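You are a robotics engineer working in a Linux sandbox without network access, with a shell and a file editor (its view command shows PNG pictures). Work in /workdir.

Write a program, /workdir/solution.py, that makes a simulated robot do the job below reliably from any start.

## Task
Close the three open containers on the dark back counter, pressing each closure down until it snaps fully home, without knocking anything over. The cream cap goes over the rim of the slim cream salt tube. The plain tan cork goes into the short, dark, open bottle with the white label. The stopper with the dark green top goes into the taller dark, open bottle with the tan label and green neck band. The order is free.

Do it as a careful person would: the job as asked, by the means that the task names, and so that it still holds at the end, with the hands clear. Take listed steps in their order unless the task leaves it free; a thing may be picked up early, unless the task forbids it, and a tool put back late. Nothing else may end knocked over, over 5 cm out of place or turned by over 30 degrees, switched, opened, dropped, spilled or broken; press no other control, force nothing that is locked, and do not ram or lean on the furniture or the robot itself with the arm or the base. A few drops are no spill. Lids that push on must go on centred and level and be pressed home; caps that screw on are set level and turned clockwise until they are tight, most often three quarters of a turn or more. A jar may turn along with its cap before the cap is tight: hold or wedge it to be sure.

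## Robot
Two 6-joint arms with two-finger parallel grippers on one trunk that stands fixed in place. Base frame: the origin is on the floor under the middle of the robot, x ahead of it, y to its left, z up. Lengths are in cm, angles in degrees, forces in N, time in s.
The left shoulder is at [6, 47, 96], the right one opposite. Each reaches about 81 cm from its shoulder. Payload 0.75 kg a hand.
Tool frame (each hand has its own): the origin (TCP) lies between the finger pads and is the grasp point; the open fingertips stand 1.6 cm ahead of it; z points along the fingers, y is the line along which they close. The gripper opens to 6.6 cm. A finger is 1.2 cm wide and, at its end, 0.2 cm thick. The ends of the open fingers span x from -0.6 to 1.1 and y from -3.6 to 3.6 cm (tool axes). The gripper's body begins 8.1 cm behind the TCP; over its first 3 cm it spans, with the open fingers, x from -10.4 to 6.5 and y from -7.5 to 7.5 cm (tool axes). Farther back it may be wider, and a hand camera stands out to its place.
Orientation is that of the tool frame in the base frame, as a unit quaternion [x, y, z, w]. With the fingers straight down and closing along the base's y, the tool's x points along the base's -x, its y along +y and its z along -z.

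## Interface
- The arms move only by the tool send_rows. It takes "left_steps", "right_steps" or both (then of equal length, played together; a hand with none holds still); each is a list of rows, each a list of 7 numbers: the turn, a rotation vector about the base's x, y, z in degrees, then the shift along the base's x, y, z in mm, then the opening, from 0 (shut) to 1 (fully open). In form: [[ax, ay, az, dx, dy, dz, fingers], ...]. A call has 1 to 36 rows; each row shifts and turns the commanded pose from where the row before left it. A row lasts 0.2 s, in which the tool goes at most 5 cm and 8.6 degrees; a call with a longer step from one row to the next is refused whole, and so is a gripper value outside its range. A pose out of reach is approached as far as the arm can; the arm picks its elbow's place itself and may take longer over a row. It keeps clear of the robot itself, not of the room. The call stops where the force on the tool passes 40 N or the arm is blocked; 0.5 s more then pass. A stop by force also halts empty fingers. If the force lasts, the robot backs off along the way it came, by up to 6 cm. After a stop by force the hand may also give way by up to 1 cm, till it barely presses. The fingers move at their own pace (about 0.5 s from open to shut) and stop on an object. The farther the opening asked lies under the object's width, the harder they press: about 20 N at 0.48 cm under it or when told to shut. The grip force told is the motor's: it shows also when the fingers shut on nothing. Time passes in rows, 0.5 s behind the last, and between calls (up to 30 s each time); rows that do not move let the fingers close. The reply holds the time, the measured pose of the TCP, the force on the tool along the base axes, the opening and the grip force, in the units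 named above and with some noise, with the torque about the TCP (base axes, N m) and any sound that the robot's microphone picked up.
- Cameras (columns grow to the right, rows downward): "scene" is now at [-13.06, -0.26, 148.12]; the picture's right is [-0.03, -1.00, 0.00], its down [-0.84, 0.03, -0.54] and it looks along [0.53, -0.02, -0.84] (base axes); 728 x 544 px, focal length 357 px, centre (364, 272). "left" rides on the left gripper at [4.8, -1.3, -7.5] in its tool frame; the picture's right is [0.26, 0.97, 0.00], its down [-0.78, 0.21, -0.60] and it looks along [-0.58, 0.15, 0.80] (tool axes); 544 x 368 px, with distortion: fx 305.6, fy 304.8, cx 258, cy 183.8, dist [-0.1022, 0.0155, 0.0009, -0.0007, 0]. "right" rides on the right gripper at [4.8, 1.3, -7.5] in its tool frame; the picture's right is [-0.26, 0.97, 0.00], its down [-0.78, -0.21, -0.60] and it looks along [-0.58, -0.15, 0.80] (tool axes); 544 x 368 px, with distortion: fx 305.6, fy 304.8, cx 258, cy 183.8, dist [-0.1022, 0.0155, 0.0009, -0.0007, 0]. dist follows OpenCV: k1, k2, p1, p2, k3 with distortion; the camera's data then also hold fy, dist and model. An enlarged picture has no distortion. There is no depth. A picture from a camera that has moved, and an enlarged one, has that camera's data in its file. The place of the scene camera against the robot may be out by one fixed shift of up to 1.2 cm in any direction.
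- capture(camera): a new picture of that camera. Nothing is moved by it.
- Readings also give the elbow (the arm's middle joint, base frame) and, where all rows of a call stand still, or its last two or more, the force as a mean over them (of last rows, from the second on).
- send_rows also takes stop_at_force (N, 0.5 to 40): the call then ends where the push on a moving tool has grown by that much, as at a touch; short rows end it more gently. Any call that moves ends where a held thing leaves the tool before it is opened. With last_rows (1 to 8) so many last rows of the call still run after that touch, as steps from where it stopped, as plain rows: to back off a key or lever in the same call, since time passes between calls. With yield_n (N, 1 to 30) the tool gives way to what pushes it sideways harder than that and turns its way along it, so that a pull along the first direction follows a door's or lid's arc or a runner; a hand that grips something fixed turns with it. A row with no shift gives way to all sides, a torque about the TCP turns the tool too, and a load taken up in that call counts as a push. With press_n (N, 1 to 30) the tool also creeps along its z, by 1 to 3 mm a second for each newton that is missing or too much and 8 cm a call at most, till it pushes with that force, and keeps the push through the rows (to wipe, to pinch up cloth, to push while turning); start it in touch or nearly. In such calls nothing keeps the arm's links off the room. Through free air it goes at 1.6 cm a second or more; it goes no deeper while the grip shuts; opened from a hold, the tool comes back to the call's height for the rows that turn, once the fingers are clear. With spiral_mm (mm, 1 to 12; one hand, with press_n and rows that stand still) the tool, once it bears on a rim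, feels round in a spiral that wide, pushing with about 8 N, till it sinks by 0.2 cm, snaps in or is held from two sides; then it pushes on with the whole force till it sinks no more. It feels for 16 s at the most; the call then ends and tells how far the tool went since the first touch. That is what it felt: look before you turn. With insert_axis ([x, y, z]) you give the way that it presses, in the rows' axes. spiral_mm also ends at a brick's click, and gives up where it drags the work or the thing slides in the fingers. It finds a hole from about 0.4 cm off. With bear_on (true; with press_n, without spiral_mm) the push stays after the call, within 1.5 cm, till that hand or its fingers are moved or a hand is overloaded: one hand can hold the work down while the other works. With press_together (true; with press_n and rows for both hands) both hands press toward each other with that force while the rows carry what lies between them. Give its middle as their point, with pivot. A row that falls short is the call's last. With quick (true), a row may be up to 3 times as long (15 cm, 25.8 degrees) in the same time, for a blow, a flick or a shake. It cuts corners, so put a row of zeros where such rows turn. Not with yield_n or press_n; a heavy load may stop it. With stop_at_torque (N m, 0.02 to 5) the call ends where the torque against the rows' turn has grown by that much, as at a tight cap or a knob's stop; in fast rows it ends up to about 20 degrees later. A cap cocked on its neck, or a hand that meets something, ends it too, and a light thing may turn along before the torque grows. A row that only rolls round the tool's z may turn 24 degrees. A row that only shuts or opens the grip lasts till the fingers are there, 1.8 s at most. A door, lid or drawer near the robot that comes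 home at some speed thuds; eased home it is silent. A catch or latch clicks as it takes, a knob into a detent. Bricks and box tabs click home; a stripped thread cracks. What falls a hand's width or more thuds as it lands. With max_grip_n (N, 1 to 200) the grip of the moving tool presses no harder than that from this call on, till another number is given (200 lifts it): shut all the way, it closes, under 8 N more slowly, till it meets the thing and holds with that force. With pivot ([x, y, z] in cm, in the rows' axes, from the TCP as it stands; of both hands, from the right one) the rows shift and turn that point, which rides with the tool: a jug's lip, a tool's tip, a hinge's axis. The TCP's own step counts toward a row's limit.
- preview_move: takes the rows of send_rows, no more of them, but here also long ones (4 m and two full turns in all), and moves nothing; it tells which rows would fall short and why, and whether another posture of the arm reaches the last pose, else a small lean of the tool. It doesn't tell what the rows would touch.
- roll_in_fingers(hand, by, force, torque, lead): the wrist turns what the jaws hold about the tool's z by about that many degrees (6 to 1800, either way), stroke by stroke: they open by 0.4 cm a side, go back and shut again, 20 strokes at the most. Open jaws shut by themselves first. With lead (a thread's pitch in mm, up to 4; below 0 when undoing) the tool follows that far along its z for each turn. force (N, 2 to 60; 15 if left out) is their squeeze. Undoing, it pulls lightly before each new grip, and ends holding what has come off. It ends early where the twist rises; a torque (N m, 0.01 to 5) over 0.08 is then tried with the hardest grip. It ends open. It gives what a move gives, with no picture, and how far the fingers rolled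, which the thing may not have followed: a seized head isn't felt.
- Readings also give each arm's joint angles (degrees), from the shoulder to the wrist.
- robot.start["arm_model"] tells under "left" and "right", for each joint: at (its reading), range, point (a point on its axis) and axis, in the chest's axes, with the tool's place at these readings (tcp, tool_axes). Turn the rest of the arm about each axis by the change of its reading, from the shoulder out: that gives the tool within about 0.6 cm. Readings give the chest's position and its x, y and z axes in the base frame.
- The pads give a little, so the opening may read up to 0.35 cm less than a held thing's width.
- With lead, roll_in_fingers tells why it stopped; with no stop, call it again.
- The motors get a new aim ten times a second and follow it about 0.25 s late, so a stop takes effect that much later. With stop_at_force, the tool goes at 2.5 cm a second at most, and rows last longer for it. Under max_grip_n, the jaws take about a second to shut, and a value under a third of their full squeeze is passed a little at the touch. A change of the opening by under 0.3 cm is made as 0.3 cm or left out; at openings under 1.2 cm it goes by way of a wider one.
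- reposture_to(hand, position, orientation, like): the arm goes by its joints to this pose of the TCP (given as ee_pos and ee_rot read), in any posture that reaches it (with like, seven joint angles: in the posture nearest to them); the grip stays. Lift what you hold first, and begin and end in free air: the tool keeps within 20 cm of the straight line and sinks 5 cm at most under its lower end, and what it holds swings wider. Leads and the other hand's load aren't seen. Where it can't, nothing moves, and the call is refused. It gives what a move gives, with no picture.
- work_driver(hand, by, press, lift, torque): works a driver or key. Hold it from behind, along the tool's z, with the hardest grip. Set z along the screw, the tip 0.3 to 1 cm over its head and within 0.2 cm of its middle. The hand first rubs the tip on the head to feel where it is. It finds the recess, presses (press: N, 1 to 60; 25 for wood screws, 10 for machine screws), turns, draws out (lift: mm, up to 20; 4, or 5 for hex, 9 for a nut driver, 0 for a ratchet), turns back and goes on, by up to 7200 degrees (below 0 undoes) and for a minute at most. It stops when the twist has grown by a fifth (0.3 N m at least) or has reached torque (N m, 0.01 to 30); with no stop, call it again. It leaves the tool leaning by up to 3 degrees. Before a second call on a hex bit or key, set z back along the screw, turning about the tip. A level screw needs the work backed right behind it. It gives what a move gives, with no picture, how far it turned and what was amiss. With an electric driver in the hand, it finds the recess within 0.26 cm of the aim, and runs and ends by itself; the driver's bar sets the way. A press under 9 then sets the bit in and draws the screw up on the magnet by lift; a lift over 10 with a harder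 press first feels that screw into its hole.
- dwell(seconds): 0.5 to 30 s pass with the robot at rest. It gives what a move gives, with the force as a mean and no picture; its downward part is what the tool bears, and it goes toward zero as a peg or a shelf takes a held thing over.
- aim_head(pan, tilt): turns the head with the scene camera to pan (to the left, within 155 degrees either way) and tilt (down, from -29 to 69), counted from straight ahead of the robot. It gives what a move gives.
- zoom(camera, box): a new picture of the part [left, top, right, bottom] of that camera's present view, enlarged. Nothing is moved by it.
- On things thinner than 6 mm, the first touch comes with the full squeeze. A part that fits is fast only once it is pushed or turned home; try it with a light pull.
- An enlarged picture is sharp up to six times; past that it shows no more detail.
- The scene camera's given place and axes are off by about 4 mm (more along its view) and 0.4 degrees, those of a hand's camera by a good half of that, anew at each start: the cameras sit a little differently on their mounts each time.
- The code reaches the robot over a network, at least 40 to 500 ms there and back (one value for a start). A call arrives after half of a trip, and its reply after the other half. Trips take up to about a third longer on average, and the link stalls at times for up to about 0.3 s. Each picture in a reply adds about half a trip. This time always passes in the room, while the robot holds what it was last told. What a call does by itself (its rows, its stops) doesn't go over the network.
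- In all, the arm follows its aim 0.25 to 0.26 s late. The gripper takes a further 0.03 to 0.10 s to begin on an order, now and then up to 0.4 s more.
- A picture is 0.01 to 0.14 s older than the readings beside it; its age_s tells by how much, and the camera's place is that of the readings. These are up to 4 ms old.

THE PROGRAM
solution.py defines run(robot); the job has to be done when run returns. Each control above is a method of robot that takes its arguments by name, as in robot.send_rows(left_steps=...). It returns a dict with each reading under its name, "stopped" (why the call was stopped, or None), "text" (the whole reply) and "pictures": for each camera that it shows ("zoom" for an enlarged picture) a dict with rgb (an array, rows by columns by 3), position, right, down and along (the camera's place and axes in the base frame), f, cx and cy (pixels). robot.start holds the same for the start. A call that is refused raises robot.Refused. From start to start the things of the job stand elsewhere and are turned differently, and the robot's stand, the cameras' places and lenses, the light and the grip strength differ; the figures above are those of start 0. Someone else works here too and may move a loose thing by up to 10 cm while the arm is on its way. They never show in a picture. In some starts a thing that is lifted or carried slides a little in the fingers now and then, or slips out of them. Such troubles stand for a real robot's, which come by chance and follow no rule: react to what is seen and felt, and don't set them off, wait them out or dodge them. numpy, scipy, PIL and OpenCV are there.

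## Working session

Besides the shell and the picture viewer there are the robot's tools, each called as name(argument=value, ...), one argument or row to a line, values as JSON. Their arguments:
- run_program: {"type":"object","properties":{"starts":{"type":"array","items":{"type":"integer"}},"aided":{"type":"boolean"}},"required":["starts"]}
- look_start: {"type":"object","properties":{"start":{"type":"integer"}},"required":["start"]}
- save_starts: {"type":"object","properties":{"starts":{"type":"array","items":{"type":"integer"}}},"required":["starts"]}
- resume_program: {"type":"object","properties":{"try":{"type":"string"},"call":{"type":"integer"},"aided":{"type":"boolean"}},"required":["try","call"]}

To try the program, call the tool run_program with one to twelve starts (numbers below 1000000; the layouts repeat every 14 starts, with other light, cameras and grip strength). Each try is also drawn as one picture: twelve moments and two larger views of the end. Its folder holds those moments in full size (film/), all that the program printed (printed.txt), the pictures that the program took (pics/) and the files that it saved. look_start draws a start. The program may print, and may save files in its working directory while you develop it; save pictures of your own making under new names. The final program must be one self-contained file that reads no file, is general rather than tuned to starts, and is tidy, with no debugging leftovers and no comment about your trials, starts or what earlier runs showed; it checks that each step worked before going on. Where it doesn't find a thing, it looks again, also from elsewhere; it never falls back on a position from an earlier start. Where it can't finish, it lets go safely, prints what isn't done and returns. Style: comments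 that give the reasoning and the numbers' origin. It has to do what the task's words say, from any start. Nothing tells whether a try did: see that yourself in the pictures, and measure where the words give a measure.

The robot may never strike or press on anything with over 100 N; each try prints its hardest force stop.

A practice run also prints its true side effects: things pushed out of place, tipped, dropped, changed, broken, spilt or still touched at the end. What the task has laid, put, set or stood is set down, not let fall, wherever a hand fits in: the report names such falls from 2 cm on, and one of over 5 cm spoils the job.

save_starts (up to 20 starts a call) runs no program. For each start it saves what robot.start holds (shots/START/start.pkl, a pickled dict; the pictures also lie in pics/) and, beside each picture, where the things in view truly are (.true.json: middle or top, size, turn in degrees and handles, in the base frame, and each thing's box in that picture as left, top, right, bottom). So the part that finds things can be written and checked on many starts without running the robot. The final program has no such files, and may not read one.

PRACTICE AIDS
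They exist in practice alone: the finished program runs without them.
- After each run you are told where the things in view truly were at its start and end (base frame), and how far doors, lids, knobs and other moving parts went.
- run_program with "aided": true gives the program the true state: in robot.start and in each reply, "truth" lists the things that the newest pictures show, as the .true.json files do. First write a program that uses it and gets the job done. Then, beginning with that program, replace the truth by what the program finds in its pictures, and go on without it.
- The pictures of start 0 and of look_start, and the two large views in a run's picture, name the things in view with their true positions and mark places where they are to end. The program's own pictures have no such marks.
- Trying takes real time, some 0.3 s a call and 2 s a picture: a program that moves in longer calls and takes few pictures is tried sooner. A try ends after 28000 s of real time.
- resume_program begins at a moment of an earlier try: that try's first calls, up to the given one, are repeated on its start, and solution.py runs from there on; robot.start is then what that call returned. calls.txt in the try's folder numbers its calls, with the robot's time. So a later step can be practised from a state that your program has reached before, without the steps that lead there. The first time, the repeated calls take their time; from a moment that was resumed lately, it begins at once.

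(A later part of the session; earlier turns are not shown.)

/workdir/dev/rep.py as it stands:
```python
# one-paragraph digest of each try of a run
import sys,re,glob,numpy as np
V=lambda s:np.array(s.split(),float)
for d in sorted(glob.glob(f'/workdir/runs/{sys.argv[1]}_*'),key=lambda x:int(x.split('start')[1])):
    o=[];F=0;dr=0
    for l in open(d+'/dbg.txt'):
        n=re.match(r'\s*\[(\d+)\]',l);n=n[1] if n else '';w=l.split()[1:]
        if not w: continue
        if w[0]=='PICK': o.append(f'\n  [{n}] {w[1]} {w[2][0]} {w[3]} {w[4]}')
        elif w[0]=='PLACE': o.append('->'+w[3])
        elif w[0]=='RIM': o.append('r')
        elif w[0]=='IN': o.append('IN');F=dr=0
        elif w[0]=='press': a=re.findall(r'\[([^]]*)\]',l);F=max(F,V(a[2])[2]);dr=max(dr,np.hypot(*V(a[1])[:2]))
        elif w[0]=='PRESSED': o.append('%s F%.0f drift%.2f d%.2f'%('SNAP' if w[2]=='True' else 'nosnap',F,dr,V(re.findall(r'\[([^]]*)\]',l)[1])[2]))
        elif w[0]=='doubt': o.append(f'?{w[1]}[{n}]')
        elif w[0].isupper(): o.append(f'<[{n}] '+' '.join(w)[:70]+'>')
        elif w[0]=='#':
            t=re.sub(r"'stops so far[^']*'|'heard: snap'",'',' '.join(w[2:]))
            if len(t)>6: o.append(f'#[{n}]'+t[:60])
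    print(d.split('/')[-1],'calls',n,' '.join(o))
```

run_program(
  starts=[1,2,3,6,8,10],
  aided=true,
)

```text
start 1: the program ran to its end; ended at 343 s after 361 calls; force stops 0; side effects: none; picture: runs/017_start1/film.png
truly, at the start (base frame, cm): salt tube middle [42.1, -0.4, 78.4], turned -6.0 degrees; gin bottle middle [41.2, 19.0, 82.1], turned 10.0 degrees; gin bottle middle [40.3, -17.5, 84.5], turned 103.0 degrees; gin bottle stopper middle [36.0, 11.0, 75.5], turned -90.0 degrees; syrup bottle cap middle [51.0, -19.0, 94.6], turned -98.0 degrees; tall ribbed glass middle [52.0, 22.6, 80.2], turned -46.0 degrees; salt tube cap middle [38.0, 3.0, 75.0], turned -90.0 degrees; gin bottle stopper middle [37.0, -5.0, 75.5], turned -90.0 degrees; ribbed glass middle [52.0, 31.0, 78.4], turned -57.0 degrees; ribbed glass middle [60.5, 13.1, 78.4], turned 9.0 degrees; ribbed glass middle [60.5, 21.4, 78.4], turned -2.0 degrees; syrup bottle middle [51.0, -19.0, 84.6], turned -98.0 degrees; tall ribbed glass middle [60.5, 29.8, 80.2], turned -13.0 degrees; ribbed glass middle [52.0, 39.0, 78.4], turned -68.0 degrees; tall ribbed glass middle [69.0, 12.4, 80.2], turned 64.0 degrees; snack dish middle [65.0, -3.7, 79.6], turned -90.0 degrees
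truly, at the end (base frame, cm): salt tube middle [41.9, -0.2, 78.4], turned -6.0 degrees; gin bottle middle [41.2, 19.0, 82.1], turned 10.0 degrees; gin bottle middle [40.3, -17.5, 84.5], turned 103.0 degrees; gin bottle stopper middle [40.3, -17.5, 95.0], turned -91.0 degrees; gin bottle stopper middle [41.2, 19.0, 90.1], turned -43.0 degrees; syrup bottle cap middle [51.0, -19.0, 94.6], turned -98.0 degrees; wine cooler door middle [50.8, -45.1, 97.5], turned to 0.0 degrees (shut 0.0, open 88.0); vermouth bottle cap middle [58.5, -35.6, 106.2], turned -97.0 degrees; tall ribbed glass middle [52.0, 22.6, 80.2], turned -46.0 degrees; syrup bottle middle [51.0, -19.0, 84.6], turned -98.0 degrees; ribbed glass middle [52.0, 31.0, 78.4], turned -57.0 degrees; salt tube cap middle [41.9, -0.2, 82.1], turned -125.0 degrees; vermouth bottle middle [58.5, -35.6, 92.7], turned -97.0 degrees; ribbed glass middle [52.0, 39.0, 78.4], turned -68.0 degrees; white aperitif bottle cap middle [59.0, -50.8, 106.7], turned -106.0 degrees; tall ribbed glass middle [52.0, 47.5, 80.2], turned -79.0 degrees
truly, parts that move: wine cooler door turns from 0 (shut) to 88 (open) degrees: 0 at the start, 0 to 0 on the way, 0 at the end; middle drawer slides from 0 (shut) to 360 (open) mm: 0 at the start, 0 to 0 on the way, 0 at the end
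open: []

start 2: the program crashed; ended at 296 s after 298 calls; force stops 0; side effects: gin/cap on the floor; picture: runs/017_start2/film.png
truly, at the start (base frame, cm): salt tube middle [38.8, 9.7, 78.4], turned -39.0 degrees; gin bottle middle [33.4, 28.0, 82.1], turned 57.0 degrees; gin bottle middle [41.6, -2.8, 84.5], turned 65.0 degrees; syrup bottle cap middle [46.0, -14.0, 94.6], turned -98.0 degrees; gin bottle stopper middle [32.0, 0.0, 75.5], turned -90.0 degrees; tall ribbed glass middle [47.0, 27.6, 80.2], turned -46.0 degrees; salt tube cap middle [33.0, 8.0, 75.0], turned -90.0 degrees; syrup bottle middle [46.0, -14.0, 84.6], turned -98.0 degrees; gin bottle stopper middle [31.0, 16.0, 75.5], turned -90.0 degrees; ribbed glass middle [47.0, 36.0, 78.4], turned -57.0 degrees; tall ribbed glass middle [55.5, 34.8, 80.2], turned -13.0 degrees; ribbed glass middle [55.5, 26.4, 78.4], turned -2.0 degrees; ribbed glass middle [47.0, 44.0, 78.4], turned -68.0 degrees; ribbed glass middle [55.5, 18.1, 78.4], turned 9.0 degrees; vermouth bottle cap middle [53.5, -30.6, 106.2], turned -97.0 degrees; snack dish middle [60.0, 1.3, 79.6], turned -90.0 degrees
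truly, at the end (base frame, cm): salt tube middle [38.8, 9.7, 78.4], turned -39.0 degrees; gin bottle middle [33.4, 28.0, 82.1], turned 57.0 degrees; gin bottle middle [41.6, -2.8, 84.5], turned 65.0 degrees; gin bottle stopper middle [33.4, 28.0, 90.1], turned -89.0 degrees; wine cooler door middle [45.8, -40.1, 97.5], turned to 0.0 degrees (shut 0.0, open 88.0); syrup bottle cap middle [46.0, -14.0, 94.6], turned -98.0 degrees; tall ribbed glass middle [47.0, 27.6, 80.2], turned -46.0 degrees; vermouth bottle cap middle [53.5, -30.6, 106.2], turned -97.0 degrees; salt tube cap middle [33.0, 8.0, 75.0], turned -90.0 degrees; ribbed glass middle [47.0, 36.0, 78.4], turned -57.0 degrees; white aperitif bottle cap middle [54.0, -45.8, 106.7], turned -106.0 degrees; ribbed glass middle [55.5, 18.1, 78.4], turned 9.0 degrees; vermouth bottle middle [53.5, -30.6, 92.7], turned -97.0 degrees; ribbed glass middle [55.5, 26.4, 78.4], turned -2.0 degrees; syrup bottle middle [46.0, -14.0, 84.6], turned -98.0 degrees; tall ribbed glass middle [55.5, 34.8, 80.2], turned -13.0 degrees
truly, parts that move: wine cooler door turns from 0 (shut) to 88 (open) degrees: 0 at the start, 0 to 0 on the way, 0 at the end; middle drawer slides from 0 (shut) to 360 (open) mm: 0 at the start, 0 to 0 on the way, 0 at the end
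Setback with the stopper: the tall is not under the hand
Setback with the stopper: the tall is not under the hand
Setback with the stopper: the tall is not under the hand
Setback with the stopper: the tall is not under the hand
Setback with the stopper: the tall is not under the hand
Traceback (most recent call last):
  File "solution.py", line 1429, in run
    try: run2(robot)
         ~~~~^^^^^^^
  File "solution.py", line 1384, in run
    job.survey()
    ~~~~~~~~~~^^
  File "solution.py", line 1198, in survey
    self.park(arm)
    ~~~~~~~~~^^^^^
  File "solution.py", line 1349, in park
    arm.go(pose)
    ~~~~~~^^^^^^
  File "solution.py", line 747, in go
    self.move(*self.command.way_to(self.reading_for(pose)), speed)
    ~~~~~~~~~^^^^^^^^^^^^^^^^^^^^^^^^^^^^^^^^^^^^^^^^^^^^^^^^^^^^^
  File "solution.py", line 743, in move
    self.send(steps[first:first + 36])
    ~~~~~~~~~^^^^^^^^^^^^^^^^^^^^^^^^^
  File "solution.py", line 732, in send
    raise Setback(trouble)
<run_path>.Setback: the stopper slipped out of the fingers

start 3: the program ran to its end; ended at 510 s after 443 calls; force stops 0; side effects: none; picture: runs/017_start3/film.png
truly, at the start (base frame, cm): salt tube middle [43.1, -2.8, 78.4], turned -124.0 degrees; gin bottle middle [32.1, 15.5, 82.1], turned 134.0 degrees; gin bottle middle [40.6, -27.5, 84.5], turned 83.0 degrees; syrup bottle cap middle [51.0, -24.0, 94.6], turned -98.0 degrees; syrup bottle middle [51.0, -24.0, 84.6], turned -98.0 degrees; gin bottle stopper middle [36.0, 6.0, 75.5], turned -90.0 degrees; gin bottle stopper middle [37.0, -10.0, 75.5], turned -90.0 degrees; wine cooler door middle [50.8, -50.1, 97.5], turned to 0.0 degrees (shut 0.0, open 88.0); salt tube cap middle [38.0, -2.0, 75.0],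 turned -90.0 degrees; vermouth bottle middle [58.5, -40.6, 92.7], turned -97.0 degrees; tall ribbed glass middle [52.0, 17.6, 80.2], turned -46.0 degrees; ribbed glass middle [52.0, 26.0, 78.4], turned -57.0 degrees; amaro bottle cap middle [75.0, -18.4, 102.9], turned -108.0 degrees; ball scoop middle [63.4, -46.4, 122.3], turned -145.0 degrees; white aperitif bottle cap middle [59.0, -55.8, 106.7], turned -106.0 degrees; ribbed glass middle [60.5, 8.1, 78.4], turned 9.0 degrees
truly, at the end (base frame, cm): salt tube middle [42.9, -3.1, 78.4], turned -125.0 degrees; gin bottle middle [32.1, 15.5, 82.1], turned 135.0 degrees; gin bottle middle [40.6, -27.5, 84.5], turned 83.0 degrees; gin bottle stopper middle [40.6, -27.5, 95.0], turned -90.0 degrees; syrup bottle cap middle [51.0, -24.0, 94.6], turned -98.0 degrees; wine cooler door middle [50.8, -50.1, 97.5], turned to 0.0 degrees (shut 0.0, open 88.0); vermouth bottle cap middle [58.5, -40.6, 106.2], turned -97.0 degrees; syrup bottle middle [51.0, -24.0, 84.6], turned -98.0 degrees; ribbed glass middle [52.0, 26.0, 78.4], turned -57.0 degrees; tall ribbed glass middle [52.0, 17.6, 80.2], turned -46.0 degrees; salt tube cap middle [42.9, -3.1, 82.1], turned -15.0 degrees; ribbed glass middle [52.0, 34.0, 78.4], turned -68.0 degrees; tall ribbed glass middle [52.0, 42.5, 80.2], turned -79.0 degrees; gin bottle stopper middle [36.8, 6.2, 75.5], turned 114.0 degrees; vermouth bottle middle [58.5, -40.6, 92.7], turned -97.0 degrees; tall ribbed glass middle [60.5, 24.8, 80.2], turned -13.0 degrees
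truly, parts that move: wine cooler door turns from 0 (shut) to 88 (open) degrees: 0 at the start, 0 to 0 on the way, 0 at the end; middle drawer slides from 0 (shut) to 360 (open) mm: 0 at the start, 0 to 0 on the way, 0 at the end
Setback with the cork: the fingers missed the cork
Setback with the cork: the fingers missed the cork
Setback with the cork: the fingers missed the cork
open: ['cork']

start 6: the program ran to its end; ended at 500 s after 347 calls; force stops 0; side effects: none; picture: runs/017_start6/film.png
truly, at the start (base frame, cm): salt tube middle [33.1, -0.8, 78.4], turned -92.0 degrees; gin bottle middle [31.5, 17.8, 82.1], turned 143.0 degrees; gin bottle middle [32.3, -20.5, 84.5], turned 167.0 degrees; syrup bottle cap middle [51.0, -24.0, 94.6], turned -98.0 degrees; gin bottle stopper middle [37.0, -10.0, 75.5], turned -90.0 degrees; salt tube cap middle [38.0, -2.0, 75.0], turned -90.0 degrees; syrup bottle middle [51.0, -24.0, 84.6], turned -98.0 degrees; gin bottle stopper middle [36.0, 6.0, 75.5], turned -90.0 degrees; tall ribbed glass middle [52.0, 17.6, 80.2], turned -46.0 degrees; wine cooler door middle [50.8, -50.1, 97.5], turned to 0.0 degrees (shut 0.0, open 88.0); vermouth bottle middle [58.5, -40.6, 92.7], turned -97.0 degrees; snack dish middle [65.0, -8.6, 79.6], turned -90.0 degrees; snack dish middle [65.0, -8.6, 78.8], turned -90.0 degrees; amaro bottle cap middle [75.0, -18.4, 102.9], turned -108.0 degrees; snack dish middle [65.0, -8.6, 78.1], turned -90.0 degrees; ribbed glass middle [52.0, 26.0, 78.4], turned -57.0 degrees
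truly, at the end (base frame, cm): salt tube middle [33.0, -1.0, 78.4], turned -92.0 degrees; gin bottle middle [31.5, 17.4, 82.1], turned 131.0 degrees; gin bottle middle [32.3, -20.5, 84.5], turned 167.0 degrees; gin bottle stopper middle [31.5, 17.4, 90.1], turned -93.0 degrees; syrup bottle cap middle [51.0, -24.0, 94.6], turned -98.0 degrees; salt tube cap middle [33.0, -1.0, 82.1], turned -124.0 degrees; gin bottle stopper middle [37.0, -10.0, 75.5], turned -90.0 degrees; wine cooler door middle [50.8, -50.1, 97.5], turned to 0.0 degrees (shut 0.0, open 88.0); vermouth bottle cap middle [58.5, -40.6, 106.2], turned -97.0 degrees; syrup bottle middle [51.0, -24.0, 84.6], turned -98.0 degrees; ribbed glass middle [52.0, 26.0, 78.4], turned -57.0 degrees; tall ribbed glass middle [52.0, 17.6, 80.2], turned -46.0 degrees; ribbed glass middle [52.0, 34.0, 78.4], turned -68.0 degrees; tall ribbed glass middle [52.0, 42.5, 80.2], turned -79.0 degrees; vermouth bottle middle [58.5, -40.6, 92.7], turned -97.0 degrees
truly, parts that move: wine cooler door turns from 0 (shut) to 88 (open) degrees: 0 at the start, 0 to 0 on the way, 0 at the end; middle drawer slides from 0 (shut) to 360 (open) mm: 0 at the start, 0 to 0 on the way, 0 at the end
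Setback with the stopper: the stopper is not under the hand
Setback with the cap: the tube is not under the hand
Setback with the stopper: the stopper is not under the hand
Setback with the stopper: the stopper is not under the hand
Setback with the stopper: the stopper is not under the hand
open: ['stopper']

start 8: the program ran to its end; ended at 268 s after 308 calls; force stops 0; side effects: none; picture: runs/017_start8/film.png
truly, at the start (base frame, cm): salt tube middle [31.8, 3.2, 78.4], turned -20.0 degrees; gin bottle middle [32.8, 22.3, 82.1], turned -174.0 degrees; gin bottle middle [40.1, -11.7, 84.5], turned 108.0 degrees; syrup bottle cap middle [51.0, -14.0, 94.6], turned -98.0 degrees; tall ribbed glass middle [52.0, 27.6, 80.2], turned -46.0 degrees; gin bottle stopper middle [36.0, 16.0, 75.5], turned -90.0 degrees; gin bottle stopper middle [37.0, 0.0, 75.5], turned -90.0 degrees; salt tube cap middle [38.0, 8.0, 75.0], turned -90.0 degrees; ribbed glass middle [52.0, 36.0, 78.4], turned -57.0 degrees; syrup bottle middle [51.0, -14.0, 84.6], turned -98.0 degrees; ribbed glass middle [60.5, 18.1, 78.4], turned 9.0 degrees; ribbed glass middle [60.5, 26.4, 78.4], turned -2.0 degrees; tall ribbed glass middle [60.5, 34.8, 80.2], turned -13.0 degrees; ribbed glass middle [52.0, 44.0, 78.4], turned -68.0 degrees; vermouth bottle cap middle [58.5, -30.6, 106.2], turned -97.0 degrees; tall ribbed glass middle [69.0, 17.4, 80.2], turned 64.0 degrees
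truly, at the end (base frame, cm): salt tube middle [31.6, 3.4, 78.4], turned -19.0 degrees; gin bottle middle [32.8, 22.3, 82.1], turned -174.0 degrees; gin bottle middle [40.1, -11.7, 84.5], turned 108.0 degrees; gin bottle stopper middle [32.8, 22.3, 90.1], turned -103.0 degrees; wine cooler door middle [50.8, -40.1, 97.5], turned to 0.0 degrees (shut 0.0, open 88.0); syrup bottle cap middle [51.0, -14.0, 94.6], turned -98.0 degrees; salt tube cap middle [31.6, 3.4, 82.1], turned -114.0 degrees; vermouth bottle cap middle [58.5, -30.6, 106.2], turned -97.0 degrees; tall ribbed glass middle [52.0, 27.6, 80.2], turned -46.0 degrees; ribbed glass middle [52.0, 36.0, 78.4], turned -57.0 degrees; white aperitif bottle cap middle [59.0, -45.8, 106.7], turned -106.0 degrees; vermouth bottle middle [58.5, -30.6, 92.7], turned -97.0 degrees; syrup bottle middle [51.0, -14.0, 84.6], turned -98.0 degrees; ribbed glass middle [52.0, 44.0, 78.4], turned -68.0 degrees; gin bottle stopper middle [37.0, 0.0, 75.5], turned -90.0 degrees; vermouth bottle cap middle [58.5, -53.0, 105.1], turned -109.0 degrees
truly, parts that move: wine cooler door turns from 0 (shut) to 88 (open) degrees: 0 at the start, 0 to 0 on the way, 0 at the end; middle drawer slides from 0 (shut) to 360 (open) mm: 0 at the start, 0 to 0 on the way, 0 at the end
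Setback with the stopper: the stopper is not under the hand
Setback with the stopper: the stopper is not under the hand
Setback with the stopper: the stopper is not under the hand
Setback with the stopper: the stopper is not under the hand
open: ['stopper']

start 10: the program ran to its end; ended at 349 s after 344 calls; force stops 0; side effects: none; picture: runs/017_start10/film.png
truly, at the start (base frame, cm): salt tube middle [41.3, -15.1, 78.4], turned 152.0 degrees; gin bottle middle [31.7, 16.3, 82.1], turned 58.0 degrees; gin bottle middle [26.8, -18.4, 84.5], turned -20.0 degrees; syrup bottle cap middle [46.0, -24.0, 94.6], turned -98.0 degrees; gin bottle stopper middle [31.0, 6.0, 75.5], turned -90.0 degrees; salt tube cap middle [33.0, -2.0, 75.0], turned -90.0 degrees; vermouth bottle cap middle [53.5, -40.6, 106.2], turned -97.0 degrees; tall ribbed glass middle [47.0, 17.6, 80.2], turned -46.0 degrees; gin bottle stopper middle [32.0, -10.0, 75.5], turned -90.0 degrees; syrup bottle middle [46.0, -24.0, 84.6], turned -98.0 degrees; ribbed glass middle [55.5, 8.1, 78.4], turned 9.0 degrees; wine cooler door middle [45.8, -50.1, 97.5], turned to 0.0 degrees (shut 0.0, open 88.0); ribbed glass middle [47.0, 26.0, 78.4], turned -57.0 degrees; ribbed glass middle [55.5, 16.4, 78.4], turned -2.0 degrees; vermouth bottle middle [53.5, -40.6, 92.7], turned -97.0 degrees; amaro bottle cap middle [70.0, -18.4, 102.9], turned -108.0 degrees
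truly, at the end (base frame, cm): salt tube middle [41.3, -15.1, 78.4], turned 152.0 degrees; gin bottle middle [31.7, 16.3, 82.1], turned 57.0 degrees; gin bottle middle [26.8, -18.4, 84.5], turned -20.0 degrees; gin bottle stopper middle [26.8, -18.4, 95.0], turned 46.0 degrees; gin bottle stopper middle [31.7, 16.3, 90.1], turned 179.0 degrees; syrup bottle cap middle [46.0, -24.0, 94.6], turned -98.0 degrees; vermouth bottle cap middle [53.5, -40.6, 106.2], turned -97.0 degrees; wine cooler door middle [45.8, -50.1, 97.5], turned to 0.0 degrees (shut 0.0, open 88.0); syrup bottle middle [46.0, -24.0, 84.6], turned -98.0 degrees; tall ribbed glass middle [47.0, 17.6, 80.2], turned -46.0 degrees; ribbed glass middle [47.0, 26.0, 78.4], turned -57.0 degrees; ribbed glass middle [47.0, 34.0, 78.4], turned -68.0 degrees; tall ribbed glass middle [47.0, 42.5, 80.2], turned -79.0 degrees; vermouth bottle middle [53.5, -40.6, 92.7], turned -97.0 degrees; tall ribbed glass middle [55.5, 24.8, 80.2], turned -13.0 degrees; ball scoop middle [58.4, -46.4, 122.3], turned -145.0 degrees
truly, parts that move: wine cooler door turns from 0 (shut) to 88 (open) degrees: 0 at the start, 0 to 0 on the way, 0 at the end
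Setback with the stopper: the arm fell short
Setback with the cap: the stopper is no longer where it was
Setback with the cap: the stopper is no longer where it was
Setback with the cap: the stopper is no longer where it was
Setback with the cap: the cap is not under the hand
open: ['cap']
```

```bash
cd /workdir && python3 dev/rep.py 017
```

```text
017_start1 calls 361 
  [13] cork l 1.70 12/20 ->59/20 IN SNAP F17 drift0.17 d-1.64 
  [117] stopper r 1.10 60/10 ->64/11 r IN SNAP F18 drift0.15 d-1.50 
  [253] cap l 1.84 -48/20 ->-88/20 r IN SNAP F17 drift0.24 d-1.46
017_start2 calls 298 
  [13] cork l 1.42 -60/10 ->-64/11 r IN SNAP F12 drift0.13 d-1.75 
  [138] stopper l 1.93 -24/30 ->-74/30 <[184] SETBACK the tall is not under the hand> ->-76/30 <[212] SETBACK the tall is not under the hand> ->-50/29 <[240] SETBACK the tall is not under the hand> ->-50/29 <[268] SETBACK the tall is not under the hand> ->-62/29 <[296] SETBACK the tall is not under the hand> #[298]['heard: thud', 'stopped in row 13 (left hand): the held thi
017_start3 calls 443 
  [13] cork l 2.09 60/20 ->60/22 IN nosnap F35 drift0.03 d-1.63 #[95]['heard: thud'] 
  [112] stopper r 1.41 72/10 ->73/11 IN SNAP F29 drift0.06 d-1.51 
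  [228] cap r 2.07 0/20 ->89/21 IN SNAP F14 drift0.31 d-1.56 
  [310] cork l 2.45 72/10 <[338] SETBACK the fingers missed the cork> 
  [354] cork l 2.47 72/10 <[382] SETBACK the fingers missed the cork> 
  [398] cork l 2.42 72/10 <[427] SETBACK the fingers missed the cork>
017_start6 calls 347 
  [13] cork l 1.19 -108/10 ->-111/11 IN SNAP F17 drift0.21 d-1.87 
  [104] stopper r 1.62 108/10 <[120] SETBACK the stopper is not under the hand> 
  [136] cap r 2.31 132/20 ->134/19 <[187] SETBACK the tube is not under the hand> ->100/19 IN SNAP F16 drift0.24 d-1.57 
  [257] stopper r 1.64 108/10 <[273] SETBACK the stopper is not under the hand> 
  [288] stopper r 1.63 108/10 <[304] SETBACK the stopper is not under the hand> 
  [319] stopper r 1.63 108/10 <[333] SETBACK the stopper is not under the hand>
017_start8 calls 308 
  [13] cork l 4.44 72/20 ->58/22 IN SNAP F15 drift0.24 d-1.59 
  [108] stopper r 2.66 144/10 <[122] SETBACK the stopper is not under the hand> 
  [138] cap l 1.63 -108/20 ->-134/20 IN SNAP F16 drift0.22 d-1.55 
  [223] stopper r 2.03 144/10 <[237] SETBACK the stopper is not under the hand> 
  [251] stopper r 2.03 144/10 <[265] SETBACK the stopper is not under the hand> 
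  [279] stopper r 2.03 144/10 <[293] SETBACK the stopper is not under the hand>
017_start10 calls 343 
  [13] cork l 1.92 36/20 ->-51/21 IN SNAP F22 drift0.24 d-1.70 
  [109] stopper r 2.29 -72/20 ->146/21 #[148]['right hand out of reach, approached as far as the arm can: <[148] SETBACK the arm fell short> ->61/21 IN SNAP F16 drift0.15 d-1.51 
  [220] cap r 2.84 -24/40 ?stopper[229] 
  [230] cap r 2.59 -24/40 ?stopper[233] <[237] SETBACK the stopper is no longer where it was> 
  [251] cap r 2.84 -24/40 ?stopper[260] 
  [261] cap r 2.59 -24/40 ?stopper[264] <[268] SETBACK the stopper is no longer where it was> 
  [282] cap r 2.84 -24/40 ?stopper[291] 
  [292] cap r 2.59 -24/40 ?stopper[295] <[299] SETBACK the stopper is no longer where it was> 
  [313] cap r 2.84 -24/40 <[330] SETBACK the cap is not under the hand>
```

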